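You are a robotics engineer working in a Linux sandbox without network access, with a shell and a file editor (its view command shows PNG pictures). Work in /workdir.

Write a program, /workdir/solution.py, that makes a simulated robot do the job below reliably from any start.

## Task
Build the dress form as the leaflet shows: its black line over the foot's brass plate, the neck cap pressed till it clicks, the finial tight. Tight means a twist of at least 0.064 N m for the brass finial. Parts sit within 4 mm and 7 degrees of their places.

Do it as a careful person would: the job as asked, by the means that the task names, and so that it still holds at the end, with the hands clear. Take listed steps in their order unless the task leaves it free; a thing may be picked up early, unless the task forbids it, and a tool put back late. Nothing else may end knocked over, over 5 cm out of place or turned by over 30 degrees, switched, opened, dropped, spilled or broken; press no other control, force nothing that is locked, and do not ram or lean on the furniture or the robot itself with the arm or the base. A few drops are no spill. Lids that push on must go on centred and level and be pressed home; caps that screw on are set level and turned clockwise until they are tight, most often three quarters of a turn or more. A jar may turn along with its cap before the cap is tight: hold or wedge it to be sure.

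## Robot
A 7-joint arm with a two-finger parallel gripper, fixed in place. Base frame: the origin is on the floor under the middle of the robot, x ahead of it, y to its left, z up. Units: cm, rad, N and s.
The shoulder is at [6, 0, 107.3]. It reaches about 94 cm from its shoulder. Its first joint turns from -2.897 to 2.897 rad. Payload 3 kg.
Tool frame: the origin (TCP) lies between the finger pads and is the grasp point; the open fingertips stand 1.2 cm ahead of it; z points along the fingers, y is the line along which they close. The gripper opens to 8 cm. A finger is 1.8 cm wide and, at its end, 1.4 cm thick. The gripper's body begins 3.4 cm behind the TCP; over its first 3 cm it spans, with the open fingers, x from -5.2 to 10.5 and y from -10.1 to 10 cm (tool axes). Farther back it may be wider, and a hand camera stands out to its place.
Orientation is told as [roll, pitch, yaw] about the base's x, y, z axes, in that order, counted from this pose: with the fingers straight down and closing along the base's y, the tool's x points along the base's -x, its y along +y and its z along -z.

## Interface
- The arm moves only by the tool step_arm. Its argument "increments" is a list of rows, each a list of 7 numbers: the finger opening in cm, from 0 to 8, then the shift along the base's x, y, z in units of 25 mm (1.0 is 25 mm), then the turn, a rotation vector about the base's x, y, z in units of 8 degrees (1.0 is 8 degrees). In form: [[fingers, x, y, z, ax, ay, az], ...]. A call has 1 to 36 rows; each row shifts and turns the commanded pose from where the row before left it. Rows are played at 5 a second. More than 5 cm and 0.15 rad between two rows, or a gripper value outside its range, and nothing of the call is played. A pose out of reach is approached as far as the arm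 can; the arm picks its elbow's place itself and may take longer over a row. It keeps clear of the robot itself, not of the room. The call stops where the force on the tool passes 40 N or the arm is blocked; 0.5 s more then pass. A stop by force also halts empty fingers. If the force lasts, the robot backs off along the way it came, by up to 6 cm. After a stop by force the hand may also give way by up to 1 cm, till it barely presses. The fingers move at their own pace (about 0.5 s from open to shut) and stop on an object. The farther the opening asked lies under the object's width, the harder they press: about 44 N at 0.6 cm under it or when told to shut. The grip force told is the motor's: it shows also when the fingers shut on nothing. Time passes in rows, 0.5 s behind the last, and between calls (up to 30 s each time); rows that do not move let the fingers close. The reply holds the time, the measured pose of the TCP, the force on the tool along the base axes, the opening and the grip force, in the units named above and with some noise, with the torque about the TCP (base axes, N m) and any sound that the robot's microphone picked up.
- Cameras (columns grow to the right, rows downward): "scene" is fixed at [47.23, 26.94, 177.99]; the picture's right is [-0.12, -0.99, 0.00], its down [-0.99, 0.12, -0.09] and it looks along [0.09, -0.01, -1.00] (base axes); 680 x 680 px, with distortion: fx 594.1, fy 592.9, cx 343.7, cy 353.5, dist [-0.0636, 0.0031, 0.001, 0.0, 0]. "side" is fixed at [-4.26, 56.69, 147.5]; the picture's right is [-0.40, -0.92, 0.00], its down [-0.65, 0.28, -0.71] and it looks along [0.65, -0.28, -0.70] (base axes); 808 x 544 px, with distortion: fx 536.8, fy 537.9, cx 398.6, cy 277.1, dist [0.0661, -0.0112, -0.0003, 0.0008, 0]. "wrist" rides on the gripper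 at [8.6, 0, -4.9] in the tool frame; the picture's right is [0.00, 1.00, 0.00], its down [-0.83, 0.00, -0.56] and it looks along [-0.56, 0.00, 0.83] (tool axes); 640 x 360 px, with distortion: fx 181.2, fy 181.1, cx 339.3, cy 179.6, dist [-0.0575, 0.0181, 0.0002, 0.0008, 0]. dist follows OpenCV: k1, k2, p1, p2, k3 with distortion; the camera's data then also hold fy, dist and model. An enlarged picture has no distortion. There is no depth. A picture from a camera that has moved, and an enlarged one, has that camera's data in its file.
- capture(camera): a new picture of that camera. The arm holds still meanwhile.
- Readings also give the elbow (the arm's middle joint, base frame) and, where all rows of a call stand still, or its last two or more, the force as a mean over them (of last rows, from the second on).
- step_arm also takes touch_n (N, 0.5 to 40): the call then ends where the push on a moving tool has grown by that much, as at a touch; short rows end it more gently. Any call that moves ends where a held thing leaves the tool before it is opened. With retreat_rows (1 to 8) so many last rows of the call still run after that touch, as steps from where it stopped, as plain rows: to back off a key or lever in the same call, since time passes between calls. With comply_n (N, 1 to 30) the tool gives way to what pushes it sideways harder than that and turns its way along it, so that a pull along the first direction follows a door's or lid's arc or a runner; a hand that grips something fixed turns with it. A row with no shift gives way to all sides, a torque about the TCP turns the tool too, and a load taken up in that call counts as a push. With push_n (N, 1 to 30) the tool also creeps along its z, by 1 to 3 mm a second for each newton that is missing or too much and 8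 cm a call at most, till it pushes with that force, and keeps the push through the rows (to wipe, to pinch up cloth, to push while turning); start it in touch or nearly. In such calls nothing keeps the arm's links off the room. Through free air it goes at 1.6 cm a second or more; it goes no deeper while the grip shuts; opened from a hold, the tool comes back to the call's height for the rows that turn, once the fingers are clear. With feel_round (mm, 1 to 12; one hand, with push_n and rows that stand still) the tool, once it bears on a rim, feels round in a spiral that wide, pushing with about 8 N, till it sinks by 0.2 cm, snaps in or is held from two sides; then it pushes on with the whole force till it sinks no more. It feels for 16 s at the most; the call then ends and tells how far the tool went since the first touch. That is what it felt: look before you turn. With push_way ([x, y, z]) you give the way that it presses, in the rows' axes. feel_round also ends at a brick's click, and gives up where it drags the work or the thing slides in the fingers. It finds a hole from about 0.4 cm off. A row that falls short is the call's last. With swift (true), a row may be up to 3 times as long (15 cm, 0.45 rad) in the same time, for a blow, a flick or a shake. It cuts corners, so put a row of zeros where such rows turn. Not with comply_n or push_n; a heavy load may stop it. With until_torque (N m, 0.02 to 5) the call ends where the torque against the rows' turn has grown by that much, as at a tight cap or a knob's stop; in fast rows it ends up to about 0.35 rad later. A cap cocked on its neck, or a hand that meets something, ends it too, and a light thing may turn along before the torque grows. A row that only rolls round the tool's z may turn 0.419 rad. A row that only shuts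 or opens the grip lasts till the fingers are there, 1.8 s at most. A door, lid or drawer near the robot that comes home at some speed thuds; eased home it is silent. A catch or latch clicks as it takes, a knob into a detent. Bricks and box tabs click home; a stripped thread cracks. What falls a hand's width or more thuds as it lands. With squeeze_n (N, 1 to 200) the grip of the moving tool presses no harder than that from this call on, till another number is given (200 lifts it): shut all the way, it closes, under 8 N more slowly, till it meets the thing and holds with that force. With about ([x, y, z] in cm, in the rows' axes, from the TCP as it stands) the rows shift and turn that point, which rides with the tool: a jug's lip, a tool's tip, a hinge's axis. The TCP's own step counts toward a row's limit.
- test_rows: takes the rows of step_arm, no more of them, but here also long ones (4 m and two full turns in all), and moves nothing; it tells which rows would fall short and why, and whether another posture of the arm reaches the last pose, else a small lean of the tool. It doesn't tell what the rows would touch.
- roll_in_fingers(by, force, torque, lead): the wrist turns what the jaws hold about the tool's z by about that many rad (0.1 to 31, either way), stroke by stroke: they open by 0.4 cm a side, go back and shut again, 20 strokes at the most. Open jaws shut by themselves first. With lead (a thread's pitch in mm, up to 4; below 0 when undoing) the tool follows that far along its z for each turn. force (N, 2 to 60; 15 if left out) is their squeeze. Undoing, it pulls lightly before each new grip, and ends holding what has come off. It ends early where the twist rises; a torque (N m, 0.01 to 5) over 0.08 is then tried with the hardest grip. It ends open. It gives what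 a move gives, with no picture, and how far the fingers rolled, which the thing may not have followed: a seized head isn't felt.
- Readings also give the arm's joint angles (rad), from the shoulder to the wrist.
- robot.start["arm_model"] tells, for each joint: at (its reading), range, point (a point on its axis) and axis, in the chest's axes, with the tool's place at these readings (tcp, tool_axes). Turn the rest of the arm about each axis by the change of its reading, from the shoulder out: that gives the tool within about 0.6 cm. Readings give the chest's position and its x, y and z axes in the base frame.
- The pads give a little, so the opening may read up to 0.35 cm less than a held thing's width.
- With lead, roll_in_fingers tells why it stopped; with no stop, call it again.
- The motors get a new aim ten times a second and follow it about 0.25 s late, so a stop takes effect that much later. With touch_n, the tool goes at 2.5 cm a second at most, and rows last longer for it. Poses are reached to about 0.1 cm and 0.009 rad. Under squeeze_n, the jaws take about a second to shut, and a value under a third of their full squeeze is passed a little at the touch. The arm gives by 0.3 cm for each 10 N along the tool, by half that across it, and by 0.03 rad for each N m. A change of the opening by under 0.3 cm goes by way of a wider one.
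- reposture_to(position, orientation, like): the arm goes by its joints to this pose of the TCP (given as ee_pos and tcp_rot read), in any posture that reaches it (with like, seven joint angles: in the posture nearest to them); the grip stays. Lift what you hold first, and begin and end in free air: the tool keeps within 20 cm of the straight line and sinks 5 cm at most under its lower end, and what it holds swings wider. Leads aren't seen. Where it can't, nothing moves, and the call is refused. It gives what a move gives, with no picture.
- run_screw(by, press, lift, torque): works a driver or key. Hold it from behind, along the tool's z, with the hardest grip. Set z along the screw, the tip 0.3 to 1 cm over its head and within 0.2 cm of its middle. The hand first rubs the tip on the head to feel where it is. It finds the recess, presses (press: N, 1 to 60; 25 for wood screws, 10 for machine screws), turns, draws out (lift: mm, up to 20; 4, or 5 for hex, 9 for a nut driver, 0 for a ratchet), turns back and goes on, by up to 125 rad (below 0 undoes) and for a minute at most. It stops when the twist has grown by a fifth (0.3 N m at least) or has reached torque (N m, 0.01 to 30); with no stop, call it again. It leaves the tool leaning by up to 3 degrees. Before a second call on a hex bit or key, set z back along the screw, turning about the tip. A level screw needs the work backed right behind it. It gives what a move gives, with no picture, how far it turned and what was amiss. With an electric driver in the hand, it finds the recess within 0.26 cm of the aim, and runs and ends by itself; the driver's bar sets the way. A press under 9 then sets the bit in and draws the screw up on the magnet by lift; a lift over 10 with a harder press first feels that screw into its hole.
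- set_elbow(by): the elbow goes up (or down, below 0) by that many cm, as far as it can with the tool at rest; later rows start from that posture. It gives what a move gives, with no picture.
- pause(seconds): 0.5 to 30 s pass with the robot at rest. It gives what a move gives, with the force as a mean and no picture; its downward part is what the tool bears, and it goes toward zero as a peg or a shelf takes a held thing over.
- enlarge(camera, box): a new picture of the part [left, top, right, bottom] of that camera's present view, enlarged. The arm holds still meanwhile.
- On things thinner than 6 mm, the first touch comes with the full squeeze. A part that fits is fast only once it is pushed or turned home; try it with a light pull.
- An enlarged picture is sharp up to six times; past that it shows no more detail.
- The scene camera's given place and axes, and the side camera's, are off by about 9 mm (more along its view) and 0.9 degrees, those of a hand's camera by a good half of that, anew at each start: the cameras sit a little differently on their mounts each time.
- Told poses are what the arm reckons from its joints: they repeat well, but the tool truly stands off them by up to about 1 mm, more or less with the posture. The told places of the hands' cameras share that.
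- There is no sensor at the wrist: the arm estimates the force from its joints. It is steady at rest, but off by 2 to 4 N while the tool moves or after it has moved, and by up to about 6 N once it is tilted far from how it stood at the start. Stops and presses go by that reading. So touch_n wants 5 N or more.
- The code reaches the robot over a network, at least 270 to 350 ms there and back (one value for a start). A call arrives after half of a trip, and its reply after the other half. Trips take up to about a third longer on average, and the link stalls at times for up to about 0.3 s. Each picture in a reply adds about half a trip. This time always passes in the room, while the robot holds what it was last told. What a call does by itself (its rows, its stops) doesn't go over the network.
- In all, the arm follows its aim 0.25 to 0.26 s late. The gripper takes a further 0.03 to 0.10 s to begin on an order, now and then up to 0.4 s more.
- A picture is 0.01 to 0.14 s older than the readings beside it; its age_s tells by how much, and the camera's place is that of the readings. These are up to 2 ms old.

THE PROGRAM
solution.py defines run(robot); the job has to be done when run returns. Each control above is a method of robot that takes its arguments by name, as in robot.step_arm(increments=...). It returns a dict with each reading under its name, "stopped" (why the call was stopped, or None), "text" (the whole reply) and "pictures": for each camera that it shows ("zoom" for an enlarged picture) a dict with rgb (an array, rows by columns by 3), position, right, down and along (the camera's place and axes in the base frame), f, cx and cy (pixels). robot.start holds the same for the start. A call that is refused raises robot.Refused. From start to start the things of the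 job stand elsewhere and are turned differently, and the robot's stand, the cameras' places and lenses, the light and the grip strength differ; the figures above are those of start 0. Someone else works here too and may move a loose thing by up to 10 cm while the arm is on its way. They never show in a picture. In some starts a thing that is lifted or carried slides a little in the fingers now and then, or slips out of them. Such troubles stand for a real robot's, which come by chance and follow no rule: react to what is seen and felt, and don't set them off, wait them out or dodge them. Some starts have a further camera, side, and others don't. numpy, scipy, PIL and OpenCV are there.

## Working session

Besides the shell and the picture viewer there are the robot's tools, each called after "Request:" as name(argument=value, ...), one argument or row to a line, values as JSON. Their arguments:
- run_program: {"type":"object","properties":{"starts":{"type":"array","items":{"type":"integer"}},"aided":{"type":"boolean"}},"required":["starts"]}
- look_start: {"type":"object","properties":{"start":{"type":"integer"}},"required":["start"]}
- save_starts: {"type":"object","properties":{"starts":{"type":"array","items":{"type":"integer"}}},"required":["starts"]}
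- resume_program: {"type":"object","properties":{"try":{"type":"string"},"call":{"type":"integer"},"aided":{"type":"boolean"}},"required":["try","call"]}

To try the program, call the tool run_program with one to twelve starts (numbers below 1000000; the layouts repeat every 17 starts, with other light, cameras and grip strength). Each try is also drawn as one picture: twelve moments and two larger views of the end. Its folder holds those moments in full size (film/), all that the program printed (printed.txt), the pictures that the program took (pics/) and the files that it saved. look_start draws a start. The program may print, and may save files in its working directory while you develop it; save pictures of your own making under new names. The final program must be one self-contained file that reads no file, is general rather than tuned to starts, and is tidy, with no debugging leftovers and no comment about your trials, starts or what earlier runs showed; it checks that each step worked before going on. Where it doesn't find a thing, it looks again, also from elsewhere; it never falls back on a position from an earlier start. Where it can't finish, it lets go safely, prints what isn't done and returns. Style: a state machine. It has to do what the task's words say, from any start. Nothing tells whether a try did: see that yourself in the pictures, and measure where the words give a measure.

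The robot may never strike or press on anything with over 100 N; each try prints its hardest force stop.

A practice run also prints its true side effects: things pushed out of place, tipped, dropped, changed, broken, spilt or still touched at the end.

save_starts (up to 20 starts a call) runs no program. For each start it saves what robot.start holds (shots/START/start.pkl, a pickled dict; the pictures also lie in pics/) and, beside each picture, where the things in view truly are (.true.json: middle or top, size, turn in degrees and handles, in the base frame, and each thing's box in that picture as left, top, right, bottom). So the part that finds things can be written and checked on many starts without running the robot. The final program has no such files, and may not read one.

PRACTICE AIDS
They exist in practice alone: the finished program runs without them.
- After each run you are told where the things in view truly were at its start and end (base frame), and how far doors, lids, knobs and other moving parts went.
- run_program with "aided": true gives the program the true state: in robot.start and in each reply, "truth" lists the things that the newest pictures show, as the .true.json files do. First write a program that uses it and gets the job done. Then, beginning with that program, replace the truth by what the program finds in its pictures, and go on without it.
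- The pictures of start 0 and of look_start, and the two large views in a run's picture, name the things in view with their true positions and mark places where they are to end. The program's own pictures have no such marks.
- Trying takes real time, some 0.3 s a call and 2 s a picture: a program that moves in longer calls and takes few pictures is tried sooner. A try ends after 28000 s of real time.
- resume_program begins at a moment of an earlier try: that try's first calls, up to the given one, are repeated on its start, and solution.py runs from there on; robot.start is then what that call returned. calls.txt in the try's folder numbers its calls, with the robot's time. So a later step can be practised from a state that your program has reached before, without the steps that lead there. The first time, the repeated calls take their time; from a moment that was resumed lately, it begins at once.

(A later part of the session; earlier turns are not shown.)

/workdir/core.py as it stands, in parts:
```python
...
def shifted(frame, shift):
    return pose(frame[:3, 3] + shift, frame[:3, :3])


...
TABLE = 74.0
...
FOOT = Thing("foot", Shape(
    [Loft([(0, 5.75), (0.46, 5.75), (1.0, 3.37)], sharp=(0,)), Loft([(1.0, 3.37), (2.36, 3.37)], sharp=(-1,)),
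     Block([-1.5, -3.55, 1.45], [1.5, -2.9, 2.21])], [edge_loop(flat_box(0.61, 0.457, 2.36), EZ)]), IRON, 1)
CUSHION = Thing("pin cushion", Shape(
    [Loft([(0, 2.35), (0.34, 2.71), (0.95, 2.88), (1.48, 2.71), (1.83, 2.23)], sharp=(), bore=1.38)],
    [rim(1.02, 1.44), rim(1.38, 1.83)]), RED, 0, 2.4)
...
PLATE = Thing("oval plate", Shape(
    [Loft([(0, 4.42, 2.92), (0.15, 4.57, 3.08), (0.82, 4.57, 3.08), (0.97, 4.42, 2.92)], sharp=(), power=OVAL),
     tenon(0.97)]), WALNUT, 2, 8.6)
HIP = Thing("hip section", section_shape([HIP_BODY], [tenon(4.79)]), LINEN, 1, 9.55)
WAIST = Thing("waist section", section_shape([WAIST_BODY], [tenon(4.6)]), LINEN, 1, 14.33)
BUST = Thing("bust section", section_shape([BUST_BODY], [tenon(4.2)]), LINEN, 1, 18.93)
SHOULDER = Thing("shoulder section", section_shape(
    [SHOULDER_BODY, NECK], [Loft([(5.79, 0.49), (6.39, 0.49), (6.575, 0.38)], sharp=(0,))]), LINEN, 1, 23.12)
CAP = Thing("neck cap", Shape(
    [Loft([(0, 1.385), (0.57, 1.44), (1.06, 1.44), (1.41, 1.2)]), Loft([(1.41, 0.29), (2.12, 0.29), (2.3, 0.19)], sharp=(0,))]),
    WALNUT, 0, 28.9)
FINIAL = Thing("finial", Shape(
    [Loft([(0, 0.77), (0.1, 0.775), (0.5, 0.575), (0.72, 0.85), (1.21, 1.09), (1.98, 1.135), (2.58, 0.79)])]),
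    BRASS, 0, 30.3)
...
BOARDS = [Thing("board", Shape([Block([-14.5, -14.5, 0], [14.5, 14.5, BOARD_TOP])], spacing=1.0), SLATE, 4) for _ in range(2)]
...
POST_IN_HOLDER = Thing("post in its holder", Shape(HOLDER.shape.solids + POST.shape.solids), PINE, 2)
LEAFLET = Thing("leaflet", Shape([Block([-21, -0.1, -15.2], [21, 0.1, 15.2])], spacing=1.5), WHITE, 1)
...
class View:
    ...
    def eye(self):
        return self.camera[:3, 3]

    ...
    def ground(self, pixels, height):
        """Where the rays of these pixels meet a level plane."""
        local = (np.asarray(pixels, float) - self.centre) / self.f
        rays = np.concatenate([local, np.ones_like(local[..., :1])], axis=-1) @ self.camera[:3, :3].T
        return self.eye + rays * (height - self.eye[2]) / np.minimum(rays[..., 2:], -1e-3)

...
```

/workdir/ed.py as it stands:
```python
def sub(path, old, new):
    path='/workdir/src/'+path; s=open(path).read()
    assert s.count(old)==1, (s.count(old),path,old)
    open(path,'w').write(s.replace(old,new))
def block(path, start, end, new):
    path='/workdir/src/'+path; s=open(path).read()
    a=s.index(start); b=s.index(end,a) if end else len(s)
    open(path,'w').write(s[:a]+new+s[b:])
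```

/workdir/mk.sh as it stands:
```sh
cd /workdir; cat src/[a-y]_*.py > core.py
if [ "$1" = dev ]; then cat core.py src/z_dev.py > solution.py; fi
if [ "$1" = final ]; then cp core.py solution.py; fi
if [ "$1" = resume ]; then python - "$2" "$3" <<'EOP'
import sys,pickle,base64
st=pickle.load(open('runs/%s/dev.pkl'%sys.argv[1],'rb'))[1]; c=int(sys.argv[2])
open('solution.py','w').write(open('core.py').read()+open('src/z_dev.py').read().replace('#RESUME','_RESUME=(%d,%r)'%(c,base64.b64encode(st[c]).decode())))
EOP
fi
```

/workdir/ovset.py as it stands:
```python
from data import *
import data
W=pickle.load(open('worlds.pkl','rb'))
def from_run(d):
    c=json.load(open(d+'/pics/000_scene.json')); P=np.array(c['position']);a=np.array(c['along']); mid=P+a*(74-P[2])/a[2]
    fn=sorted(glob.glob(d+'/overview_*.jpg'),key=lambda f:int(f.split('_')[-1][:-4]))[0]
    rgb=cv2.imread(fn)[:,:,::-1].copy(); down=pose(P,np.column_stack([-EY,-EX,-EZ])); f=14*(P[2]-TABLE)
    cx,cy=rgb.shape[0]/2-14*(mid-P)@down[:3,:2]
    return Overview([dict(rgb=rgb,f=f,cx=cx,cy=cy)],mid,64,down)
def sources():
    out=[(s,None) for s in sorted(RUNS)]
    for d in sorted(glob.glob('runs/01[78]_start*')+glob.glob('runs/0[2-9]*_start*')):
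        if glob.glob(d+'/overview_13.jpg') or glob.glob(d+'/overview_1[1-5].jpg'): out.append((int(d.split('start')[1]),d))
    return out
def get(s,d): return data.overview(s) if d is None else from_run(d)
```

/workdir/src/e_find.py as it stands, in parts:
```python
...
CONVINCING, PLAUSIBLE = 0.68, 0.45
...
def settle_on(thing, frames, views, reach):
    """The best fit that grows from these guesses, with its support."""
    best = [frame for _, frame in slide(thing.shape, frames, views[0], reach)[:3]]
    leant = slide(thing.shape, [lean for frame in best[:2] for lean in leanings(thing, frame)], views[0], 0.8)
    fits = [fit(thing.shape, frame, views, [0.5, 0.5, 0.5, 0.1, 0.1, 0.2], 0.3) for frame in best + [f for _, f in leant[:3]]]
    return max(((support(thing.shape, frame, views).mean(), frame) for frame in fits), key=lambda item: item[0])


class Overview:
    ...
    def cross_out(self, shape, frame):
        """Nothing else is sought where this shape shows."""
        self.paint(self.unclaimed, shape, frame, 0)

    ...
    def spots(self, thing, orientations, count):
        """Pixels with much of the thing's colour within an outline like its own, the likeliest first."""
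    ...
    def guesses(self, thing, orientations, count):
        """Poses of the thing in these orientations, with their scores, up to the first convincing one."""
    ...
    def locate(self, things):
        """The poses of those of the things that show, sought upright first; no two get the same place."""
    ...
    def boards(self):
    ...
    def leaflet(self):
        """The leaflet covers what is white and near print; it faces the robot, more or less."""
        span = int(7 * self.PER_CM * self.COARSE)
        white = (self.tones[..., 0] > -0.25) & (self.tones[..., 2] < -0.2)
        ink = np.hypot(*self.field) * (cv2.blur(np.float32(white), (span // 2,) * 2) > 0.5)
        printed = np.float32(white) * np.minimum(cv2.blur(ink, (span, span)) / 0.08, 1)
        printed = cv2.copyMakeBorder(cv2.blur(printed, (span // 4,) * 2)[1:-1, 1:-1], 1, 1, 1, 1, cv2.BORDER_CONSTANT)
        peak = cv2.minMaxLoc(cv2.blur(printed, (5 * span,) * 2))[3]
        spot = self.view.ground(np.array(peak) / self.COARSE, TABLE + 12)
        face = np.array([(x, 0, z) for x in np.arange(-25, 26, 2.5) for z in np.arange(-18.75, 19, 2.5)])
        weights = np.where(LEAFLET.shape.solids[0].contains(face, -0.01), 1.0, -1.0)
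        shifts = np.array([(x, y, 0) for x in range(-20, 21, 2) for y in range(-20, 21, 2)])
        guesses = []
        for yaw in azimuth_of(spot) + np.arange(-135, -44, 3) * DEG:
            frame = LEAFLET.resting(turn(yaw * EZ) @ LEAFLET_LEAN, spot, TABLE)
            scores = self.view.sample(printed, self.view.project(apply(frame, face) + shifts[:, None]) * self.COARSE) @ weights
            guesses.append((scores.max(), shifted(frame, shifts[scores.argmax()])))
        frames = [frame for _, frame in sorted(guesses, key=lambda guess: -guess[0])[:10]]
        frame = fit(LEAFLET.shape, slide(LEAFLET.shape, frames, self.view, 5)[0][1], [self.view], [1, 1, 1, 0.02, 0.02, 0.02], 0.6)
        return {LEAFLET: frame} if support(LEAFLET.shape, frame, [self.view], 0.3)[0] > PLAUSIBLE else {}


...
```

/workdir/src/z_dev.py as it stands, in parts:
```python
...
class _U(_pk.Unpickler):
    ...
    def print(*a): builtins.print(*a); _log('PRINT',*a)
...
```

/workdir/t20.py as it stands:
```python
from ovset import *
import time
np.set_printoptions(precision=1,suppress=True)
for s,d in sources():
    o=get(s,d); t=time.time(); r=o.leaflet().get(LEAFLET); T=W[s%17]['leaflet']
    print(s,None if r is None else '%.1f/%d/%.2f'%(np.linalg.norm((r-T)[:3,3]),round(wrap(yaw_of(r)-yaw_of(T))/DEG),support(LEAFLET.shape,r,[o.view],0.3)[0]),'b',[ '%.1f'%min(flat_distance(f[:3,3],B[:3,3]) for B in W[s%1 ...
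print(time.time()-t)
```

View /workdir/v/m.png

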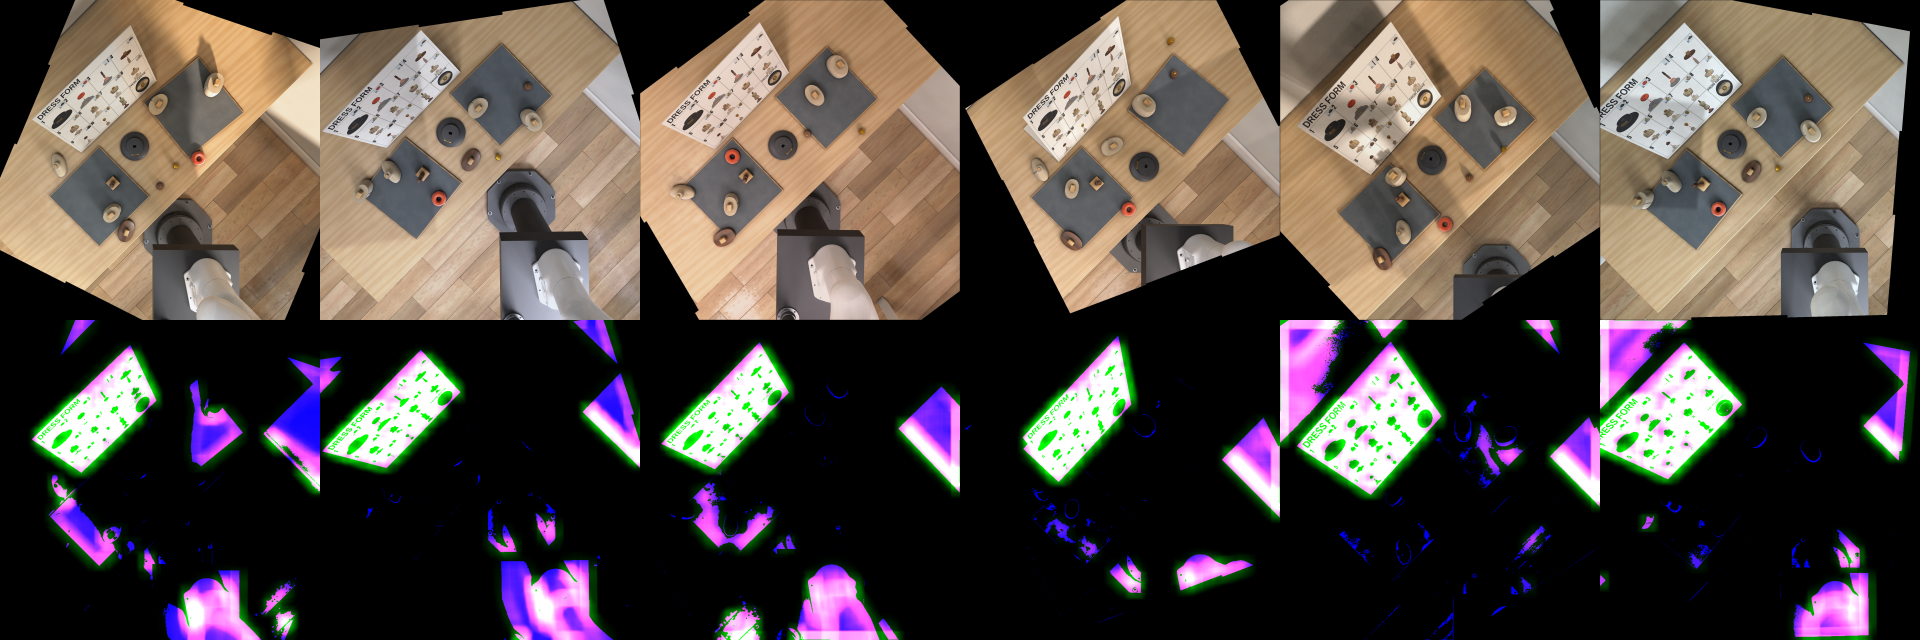

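```bash
cd /workdir && python - <<'EOF'
from ed import *
sub('e_find.py','''        printed = np.float32(white) * np.minimum(cv2.blur(ink, (span, span)) / 0.08, 1)
        printed = cv2.copyMakeBorder(cv2.blur(printed, (span // 4,) * 2)[1:-1, 1:-1], 1, 1, 1, 1, cv2.BORDER_CONSTANT)
        peak = cv2.minMaxLoc(cv2.blur(printed, (5 * span,) * 2))[3]
''','''        printed = cv2.blur(np.float32(white), (span // 4,) * 2) * np.minimum(cv2.blur(ink, (span, span)) / 0.14, 1) ** 2
        printed = np.pad(printed[1:-1, 1:-1], 1)
        peak = cv2.minMaxLoc(cv2.blur(ink * printed, (5 * span,) * 2, borderType=cv2.BORDER_CONSTANT))[3]
''')
sub('e_find.py','[self.view], 0.3)[0] > PLAUSIBLE else {}','[self.view], 0.3)[0] > CONVINCING else {}')
EOF
sh mk.sh dev; python t20.py; python - <<'EOF'
from ovset import *
np.set_printoptions(precision=1,suppress=True)
o=from_run('runs/020_start144')
for px in o.spots(BOARDS[0],[np.eye(3)],4): print(o.view.ground(px,TABLE))
print([B[:3,3] for B in W[8]['boards']])
cv2.imwrite('v/m.png',cv2.resize(o.view.rgb[:,:,::-1],(700,700),interpolation=cv2.INTER_AREA))
o=from_run('runs/020_start136'); T=W[0]['shoulder']
for t,f in {**o.boards(),**o.leaflet()}.items():
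    if t is LEAFLET: o.cross_out(t.shape,f)
print('true',T[:3,3])
o.locate([FOOT,CUSHION,POST_IN_HOLDER,PLATE,HIP,WAIST,BUST,CAP,FINIAL])
print([o.view.ground(p,TABLE+3) for p in o.spots(SHOULDER,[np.eye(3)],6)])
print([(round(s,2),f[:3,3]) for s,_,f in o.guesses(SHOULDER,[np.eye(3)],6)])
print(settle_on(SHOULDER,[shifted(T,[-2,.6,0])],[o.view],2)[0])
EOF
```

```text
102 1.1/0/0.94 b ['1.1', '1.1'] ; 103 3.7/-3/0.75 b ['3.3', '3.3'] ; 104 0.4/1/0.91 b ['0.5', '0.5'] ; 105 1.0/0/0.95 b ['1.0', '1.0'] ; 106 2.3/0/0.96 b ['2.3', '2.3'] ; 107 0.5/0/0.94 b ['0.5', '0.5'] ; 108 1.6/1/0.96 b ['1.6', '1.6'] ; 109 1.7/0/0.96 b ['1.7', '1.7'] ; 110 0.9/0/0.92 b ['0.9', '0.9'] ; 111 1.3/0/0.95 b ['1.3', '1.3'] ; 112 1.4/0/0.90 b ['1.4', '1.4'] ; 113 3.6/0/0.95 b ['3.6', '3.6'] ; 114 2.2/0/0.93 b ['2.2', '2.2'] ; 115 1.0/1/0.94 b ['1.1', '1.1'] ; 116 1.1/0/0.95 b ['1.2', '1.2'] ; 117 0.6/0/0.96 b ['0.6', '0.6'] ; 118 1.7/0/0.95 b ['1.7', '1.7'] ; 119 1.2/0/0.93 b ['1.2', '1.1'] ; 120 1.9/-2/0.95 b ['1.2', '2.4'] ; 121 1.5/1/0.94 b ['1.6', '1.1'] ; 122 2.8/-1/0.90 b ['2.3', '3.5'] ; 123 3.2/0/0.81 b ['4.6', '4.6'] ; 125 1.9/0/0.88 b ['0.8', '1.3'] ; 127 0.8/0/0.96 b ['0.5', '0.9'] ; 132 1.9/0/0.94 b ['0.6', '1.0'] ; 134 2.9/0/0.70 b ['3.1', '3.3'] ; 135 1.7/1/0.95 b ['1.1', '0.5'] ; 136 2.5/1/0.94 b ['2.6', '2.1'] ; 137 2.5/0/0.95 b ['2.3', '2.6'] ; 139 1.1/0/0.90 b ['1.4', '0.6'] ; 141 2.3/0/0.96 b ['2.6', '1.6'] ; 143 0.9/1/0.94 b ['1.2', '0.8'] ; 144 2.0/3/0.80 b ['2.9'] ; 145 1.6/-1/0.93 b ['0.4', '0.6'] ; 146 1.5/-1/0.94 b ['0.1', '1.5'] ; 147 2.4/-1/0.90 b ['1.4', '2.5'] ; 148 1.5/0/0.93 b ['2.3', '1.3'] ; 150 1.6/0/0.97 b ['1.9', '1.3'] ; 152 0.9/0/0.93 b ['0.4', '0.9'] ; 2.166001796722412
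[65. 25. 74.]
[96.6 86.7 74. ]
[ 96.6 -12.1  74. ]
[30.4 63.7 74. ]
[array([30.6, 64.4, 74. ]), array([67.2, 25.3, 74. ])]
true [51.3 68.2 74.5]
[array([48.5, 67.8, 77. ]), array([69.2, 91.8, 77. ]), array([16.6, 40.5, 77. ]), array([53.5, 64.1, 77. ]), array([ 5.1, 22.6, 77. ]), array([20.5, 18.6, 77. ])]
[(np.float64(0.82), array([48.6, 68.7, 74.5]))]
0.8107436478638131
```

```bash
cd /workdir && show(){ grep -B$3 -A$4 "$2" runs/020_start$1/log.txt | cut -c1-230; echo -----; }; show 146 "bust section, carry" 4 48; show 146 "finial, seat" 14 1;
```

```text
     #201 step_arm {'squeeze_n': 40} [43.63, 23.57, 79.53] F [-0.3, 0.3, 1.2] open 1.54 
== #202 t=407 real 643 CARRY bust section  j3 -0.21 dq 0.23 
   in_hand 0.79 shift [ 0.1   0.02 -0.03] turn [-0.36 -0.01 -0.17] err [-0.02 -0.06  0.  ] yaw -0.1 tilt 0.1/0
     #204 step_arm {} [44.09, 34.92, 100.37] F [-2.2, 0.0, 0.7] open 0.0 heard: thud | stopped in row 10: the held thing left the tool; the commanded pose is now the measured one
PRINT bust section, carry: the arm was stopped: stopped in row 10: the held thing left the tool; the commanded pose is now the measured one
== #204 t=410 real 649 RECOVER bust section  j3 -0.12 dq 0.12 
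== #206 t=413 real 652 CHOOSE bust section  j3 -0.11 dq 0.11 
== #206 t=413 real 652 INSPECT waist section  j3 -0.11 dq 0.11 
   recognise waist section 0.72 [0.72] moved [-0.03  0.09 -0.09] err [ 0.08  0.04 -0.14] yaw -0.1 tilt 0.4/0 cpu 0.4
   rightway 1.72 err [ 0.08  0.04 -0.14] yaw -0.1 tilt 0.4/0
   recognise waist section 0.69 [0.68 0.7 ] moved [-0.07 -0.08  0.07] err [ 0.02 -0.03 -0.08] yaw 0.3 tilt 0.2/0 cpu 0.5
   rightway 1.63 err [ 0.02 -0.03 -0.08] yaw 0.3 tilt 0.2/0
== #210 t=421 real 662 CHOOSE waist section  j3 -0.02 dq 0.02 
== #210 t=421 real 662 SEEK bust section  j3 -0.02 dq 0.02 
   located bust section [45.07 27.14 74.06] tilt 2 err [ 0.81 -0.2   0.01] yaw -0.6 tilt 2.3/0
== #224 t=435 real 696 INSPECT bust section  j3 0.01 dq 0.02 
   recognise bust section 0.71 [0.71] moved [-0.08 -0.03 -0.06] err [-0.02  0.   -0.04] yaw -0.2 tilt 0.3/0 cpu 0.4
   rightway 1.68 err [-0.02  0.   -0.04] yaw -0.2 tilt 0.3/0
   recognise bust section 0.74 [0.77 0.7 ] moved [-0.01  0.04 -0.01] err [-0.02  0.01 -0.04] yaw 0.1 tilt 0.2/0 cpu 0.4
   rightway 1.86 err [-0.02  0.01 -0.04] yaw 0.1 tilt 0.2/0
== #232 t=462 real 718 PLAN bust section  j3 0.03 dq 0.02 
== #232 t=462 real 718 GRASP bust section  j3 0.03 dq 0.02 grip pitch 0 cost 0.0
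   fit grasp bust section [0.05] moved [0.   0.02 0.  ] 0.1 err [-6.32 -0.28 -0.04] yaw 0.2 tilt 0.3/0
PRINT bust section, grasp: it is no longer where it was measured
== #235 t=466 real 723 RECOVER bust section  j3 -0.10 dq 0.11 
== #237 t=470 real 726 CHOOSE bust section  j3 -0.11 dq 0.11 
== #237 t=470 real 726 INSPECT bust section  j3 -0.11 dq 0.11 
   recognise bust section 0.23 [0.23] moved [-5.55  3.6   5.54] err [-10.71   2.31  -0.44] yaw 164.2 tilt 150.6/0 cpu 3.1
   recognise bust section 0.21 [0.3  0.12] moved [ 4.91 -2.19  5.88] err [-2.09 -0.53  0.78] yaw 162.4 tilt 137.1/0 cpu 5.2
PRINT bust section, inspect: it is not where it was thought to be
== #241 t=481 real 748 RECOVER bust section  j3 -0.02 dq 0.02 
== #243 t=490 real 755 CHOOSE bust section  j3 -0.02 dq 0.02 
== #243 t=490 real 755 SEEK bust section  j3 -0.02 dq 0.02 
   located bust section [51.29 27.33 73.93] tilt 1 err [ 0.81 -0.22 -0.11] yaw -0.4 tilt 1.1/0
== #255 t=498 real 783 INSPECT bust section  j3 -0.15 dq 0.21 
   recognise bust section 0.75 [0.75] moved [0.03 0.07 0.05] err [ 0.02  0.02 -0.05] yaw -0.5 tilt 0.4/0 cpu 0.4
   rightway 1.76 err [ 0.02  0.02 -0.05] yaw -0.5 tilt 0.4/0
   recognise bust section 0.74 [0.76 0.71] moved [ 0.01 -0.    0.01] err [ 0.03  0.02 -0.04] yaw 0.2 tilt 0.4/0 cpu 0.5
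   rightway 1.80 err [ 0.03  0.02 -0.04] yaw 0.2 tilt 0.4/0
== #261 t=522 real 804 PLAN bust section  j3 -0.08 dq 0.09 
== #261 t=522 real 804 GRASP bust section  j3 -0.08 dq 0.09 grip pitch 0 cost 0.0
   fit grasp bust section [0.8] moved [-0.02  0.01 -0.  ] -0.0 err [ 0.02  0.04 -0.04] yaw 0.2 tilt 0.4/0
     #266 step_arm {'touch_n': 6} [50.42, 27.66, 79.58] F [-0.3, -0.6, 0.6] open 3.76 
   creep from [-0.    0.07  2.95] to [-0.04 -0.    0.06] turn [-0.01 -0.14  0.18]
     #267 step_arm {'squeeze_n': 40} [50.41, 27.66, 79.58] F [-0.4, -0.7, 0.1] open 1.54 
== #268 t=536 real 818 CARRY bust section  j3 -0.19 dq 0.21 
   in_hand 0.77 shift [0.01 0.01 0.02] turn [ 0.06 -0.14  0.01] err [-0.01 -0.04 -0.03] yaw 0.4 tilt 0.4/0
== #270 t=540 real 828 SEAT bust section  j3 -0.10 dq 0.10 
   in_hand 0.69 shift [-0.03 -0.    0.73] turn [ 0.21  0.05 -0.01] err [-0.04  0.03 -0.02] yaw -0.4 tilt 0.5/0
   fit seat waist section [0.71] moved [-0.01 -0.01  0.  ] -0.0 err [-0.   -0.03 -0.07] yaw 0.3 tilt 0.3/0
     #278 step_arm {'touch_n': 6} [50.43, 40.77, 99.61] F [-1.3, -1.6, 1.6] open 1.47 stopped in row 19: the force on the tool changed by as much as was asked; the commanded pose now lies on the row's line, as far along as the too
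   creep from [ 0.02 -0.    2.8 ] to [-0.05  0.01  0.97] turn [ 0.12 -0.07 -0.27]
     #279 step_arm {'push_n': 10} [50.44, 40.76, 99.6] F [-1.5, -1.7, 10.5] open 1.47 
-----
== #382 t=767 real 1163 GRASP finial  j3 0.00 dq 0.01 grip pitch 24 cost 1.7
   fit grasp finial [0.77] moved [0.04 0.   0.02] 0.0 err [ 0.02  0.02 -0.08] yaw 0.0 tilt 0.6/0
     #389 step_arm {'touch_n': 6} [63.27, 28.64, 76.69] F [-0.2, 0.1, 1.5] open 4.4 
   creep from [ 0.86 -0.9   2.79] to [ 0.07  0.11 -0.08] turn [ 0.01 -0.04  0.01]
     #390 step_arm {'squeeze_n': 40} [63.26, 28.62, 76.67] F [-0.2, 0.1, 1.1] open 2.2 
== #391 t=788 real 1183 CARRY finial  j3 -0.07 dq 0.08 
   in_hand 0.62 shift [0.01 0.01 0.  ] turn [-0.05  0.92 -0.12] err [ 0.05  0.   -0.22] yaw 0.0 tilt 0.6/0
== #393 t=793 real 1194 SEAT finial  j3 0.06 dq 0.06 
   in_hand 0.89 shift [0.   0.   0.13] turn [ 0.06 -0.05  0.15] err [ 0.03  0.01 -0.11] yaw 0.0 tilt 0.4/0
   fit seat neck cap [0.89] moved [ 0.02  0.03 -0.  ] 0.0 err [ 0.09  0.06 -0.06] yaw 0.0 tilt 1.1/0
     #401 step_arm {'touch_n': 6} [50.76, 40.87, 107.4] F [-0.9, -0.3, 2.2] open 2.18 stopped in row 7: the force on the tool changed by as much as was asked; the commanded pose now lies on the row's line, as far along as the tool
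   creep from [-0.05 -0.    1.12] to [0.11 0.03 0.85] turn [-0.   -0.33 -0.09]
     #402 step_arm {'push_n': 10} [50.8, 40.9, 107.36] F [-1.0, -0.7, 10.4] open 2.18 
     #403 step_arm {'push_n': 10, 'feel_round': 4} [50.86, 40.85, 107.36] F [-0.6, -0.3, 9.2] open 2.18 the tool went since the first touch: [0.09, -0.04, 0.0]
PRINT finial, seat: it did not go onto its seat
== #403 t=822 real 1273 RECOVER finial  j3 0.09 dq 0.08 
-----
```

```bash
cd /workdir && show(){ grep -B$3 -A$4 "$2" runs/020_start$1/log.txt | cut -c1-200; echo -----; }; show 141 "post, carry" 3 44 | grep -v "creep\|step_arm\|CHOOSE"; show 141 "waist section, insp" 3 8; show 139 "bust section, insp" 3 8; show 144 "cushion, insp" 3 8
```

```text
== #77 t=166 real 313 CARRY post  j3 -0.12 dq 0.13 
   in_hand 0.74 shift [-0.03  0.01  0.22] turn [-0.17 -0.37 -0.2 ] err [0.01 0.06 0.1 ] yaw -0.2 tilt 0.5/0
PRINT post, carry: the arm was stopped: stopped in row 16: the held thing left the tool; the commanded pose is now the measured one
== #79 t=171 real 319 RECOVER post  j3 -0.39 dq 0.39 
== #81 t=174 real 323 INSPECT pin cushion  j3 -0.39 dq 0.39 
   recognise pin cushion 0.85 [0.85] moved [-0.11 -0.12  0.12] err [-0.06 -0.    0.18] yaw 0.0 tilt 2.1/0 cpu 0.1
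   recognise pin cushion 0.85 [0.87 0.82] moved [ 0.11  0.1  -0.09] err [0.03 0.08 0.08] yaw 0.0 tilt 0.3/0 cpu 0.2
== #87 t=184 real 334 SEEK post  j3 0.05 dq 0.04 
   located post [41.94 44.28 74.38] tilt 1 err [-0.09 -1.97  0.36] yaw 7.8 tilt 0.6/0
== #101 t=199 real 394 INSPECT post  j3 -0.09 dq 0.12 
   recognise post 0.71 [0.71] moved [-0.06  0.21 -0.08] err [-0.16  0.17  0.28] yaw -2.2 tilt 0.9/0 cpu 0.3
   recognise post 0.73 [0.75 0.71] moved [ 0.12 -0.06 -0.23] err [0.02 0.07 0.05] yaw 2.7 tilt 0.2/0 cpu 0.4
== #110 t=252 real 435 PLAN post  j3 0.02 dq 0.02 
== #110 t=252 real 435 GRASP post  j3 0.02 dq 0.02 grip pitch -0 cost 0.0
   fit grasp post [0.73] moved [ 0.01 -0.02  0.01] 0.1 err [0.03 0.04 0.05] yaw 2.7 tilt 0.3/0
== #116 t=266 real 449 CARRY post  j3 0.17 dq 0.17 
   in_hand 0.75 shift [-0.    0.02  0.02] turn [-0.16  0.19  0.31] err [0.03 0.09 0.07] yaw -0.6 tilt 0.3/0
== #119 t=272 real 459 SEAT post  j3 -0.14 dq 0.15 
   in_hand 0.71 shift [ 0.06 -0.01  0.11] turn [ 0.17 -0.39 -0.09] err [-0.    0.12  0.13] yaw -0.3 tilt 0.2/0
   fit seat foot [0.73] moved [0.03 0.01 0.  ] -0.1 err [0.06 0.12 0.05] yaw -0.4 tilt 0.1/0
== #129 t=290 real 487 INSPECT post  j3 -0.12 dq 0.12 
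   recognise post 0.66 [0.66] moved [ 0.24 -0.08 -0.12] err [0.1  0.06 0.01] yaw -0.7 tilt 1.3/0 cpu 3.6
   recognise post 0.67 [0.72 0.62] moved [-0.18  0.09  0.05] err [0.   0.11 0.06] yaw 0.4 tilt 0.3/0 cpu 7.0
== #133 t=300 real 508 INSPECT oval plate  j3 0.23 dq 0.24 
   recognise oval plate 0.85 [0.85] moved [ 0.01 -0.1  -0.14] err [ 0.04  0.1  -0.06] yaw 0.1 tilt 8.2/8 cpu 0.2
   recognise oval plate 0.83 [0.82 0.84] moved [ 0.   -0.02  0.02] err [ 0.04  0.08 -0.04] yaw -0.2 tilt 8.0/8 cpu 0.4
== #138 t=318 real 525 PLAN oval plate  j3 0.02 dq 0.02 
== #138 t=318 real 525 GRASP oval plate  j3 0.02 dq 0.02 grip pitch 0 cost 0.1
   fit grasp oval plate [0.87] moved [-0.01  0.01 -0.  ] 0.0 err [ 0.03  0.09 -0.04] yaw -0.1 tilt 8.1/8
== #145 t=332 real 541 CARRY oval plate  j3 -0.17 dq 0.03 
   in_hand 0.82 shift [-0.05  0.    0.04] turn [-0.08  0.22  0.15] err [ 0.    0.15 -0.08] yaw -0.4 tilt 8.1/8
== #148 t=339 real 558 SEAT oval plate  j3 -0.11 dq 0.11 
   in_hand 0.84 shift [-0.    0.    0.01] turn [-0.05  0.17 -0.16] err [0.04 0.09 0.04] yaw -0.2 tilt 0.2/0
   fit seat post [0.74] moved [-0.01  0.06  0.  ] -0.1 err [0.01 0.17 0.06] yaw 0.4 tilt 0.2/0
-----
== #195 t=431 real 694 INSPECT waist section  j3 0.05 dq 0.05 
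   recognise waist section 0.29 [0.29] moved [ 1.17 -6.35  4.09] err [ 6.19 -5.22  0.94] yaw -113.4 tilt 99.5/0 cpu 2.6
   recognise waist section 0.20 [0.23 0.17] moved [-1.32 -2.56 -0.14] err [ 5.15 -4.22  0.51] yaw -93.9 tilt 1.1/0 cpu 4.5
PRINT waist section, inspect: it is not where it was thought to be
== #201 t=446 real 716 RECOVER waist section  j3 0.24 dq 0.24 
== #203 t=455 real 723 CHOOSE waist section  j3 0.25 dq 0.24 
== #203 t=455 real 723 SEEK waist section  j3 0.25 dq 0.24 
   located waist section
== #218 t=472 real 773 SEEK waist section  j3 -0.01 dq 0.01 
   located waist section [ 1.38 55.26 74.18] tilt 0 err [-0.05 -0.02  0.14] yaw -1.3 tilt 0.1/0
== #230 t=511 real 809 INSPECT waist section  j3 0.08 dq 0.09 
   recognise waist section 0.80 [0.8] moved [-0.03  0.09 -0.12] err [-0.07  0.07  0.02] yaw -0.5 tilt 0.1/0 cpu 0.3
-----
== #216 t=478 real 885 INSPECT bust section  j3 0.24 dq 0.24 
   recognise bust section 0.20 [0.2] moved [ 6.83 -3.35  5.54] err [  7.54 -10.65  -0.35] yaw -175.3 tilt 149.9/0 cpu 4.2
   recognise bust section 0.15 [0.28 0.02] moved [2.78 2.7  4.57] err [ 3.28 -6.62 -1.1 ] yaw -80.2 tilt 141.3/0 cpu 4.9
PRINT bust section, inspect: it is not where it was thought to be
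== #221 t=494 real 913 RECOVER bust section  j3 0.01 dq 0.01 
== #223 t=502 real 921 CHOOSE bust section  j3 0.01 dq 0.00 
== #223 t=502 real 921 SEEK bust section  j3 0.01 dq 0.00 
   located bust section [70.11 15.96 74.85] tilt 2 err [-0.21 -1.33  0.02] yaw 0.8 tilt 2.1/0
== #237 t=515 real 980 INSPECT bust section  j3 0.00 dq 0.00 
   recognise bust section 0.72 [0.72] moved [-0.24  0.01 -0.02] err [ 0.08 -0.   -0.01] yaw -1.3 tilt 0.2/0 cpu 0.2
   rightway 1.43 err [ 0.08 -0.   -0.01] yaw -1.3 tilt 0.2/0
   recognise bust section 0.71 [0.73 0.7 ] moved [ 0.02 -0.02 -0.01] err [ 0.09 -0.01 -0.02] yaw -1.2 tilt 0.1/0 cpu 0.4
-----
== #59 t=169 real 426 INSPECT pin cushion  j3 0.01 dq 0.01 
   recognise pin cushion 0.08 [0.08] moved [ 3.47 -0.42  0.62] err [16.1  -7.66  0.07] yaw 0.0 tilt 11.4/0 cpu 0.4
   recognise pin cushion 0.11 [0.12 0.1 ] moved [-1.66  1.77 -0.29] err [11.07 -5.16 -0.87] yaw 0.0 tilt 19.0/0 cpu 0.8
PRINT pin cushion, inspect: it is not where it was thought to be
== #65 t=184 real 445 RECOVER pin cushion  j3 0.01 dq 0.01 
== #67 t=188 real 450 CHOOSE pin cushion  j3 -0.01 dq 0.02 
== #67 t=188 real 450 SEEK pin cushion  j3 -0.01 dq 0.02 
   located pin cushion [14.65 66.17 74.12] tilt 5 err [-1.   -1.27 -0.67] yaw 0.0 tilt 4.6/0
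   located shoulder section [31.2  70.68 74.22] tilt 1 err [-1.4  -1.43 -0.6 ] yaw -2.0 tilt 1.2/0
   located waist section [10.74 76.15 73.87] tilt 1 err [-0.78 -1.28 -0.97] yaw -0.9 tilt 0.8/0
   located oval plate [-0.94 70.54 73.86] tilt 7 err [-0.7  -1.16 -0.8 ] yaw 0.5 tilt 7.3/9
   located post [23.03 63.69 74.4 ] tilt 0 err [-1.26 -1.27 -0.52] yaw 2.3 tilt 0.4/0
-----
```

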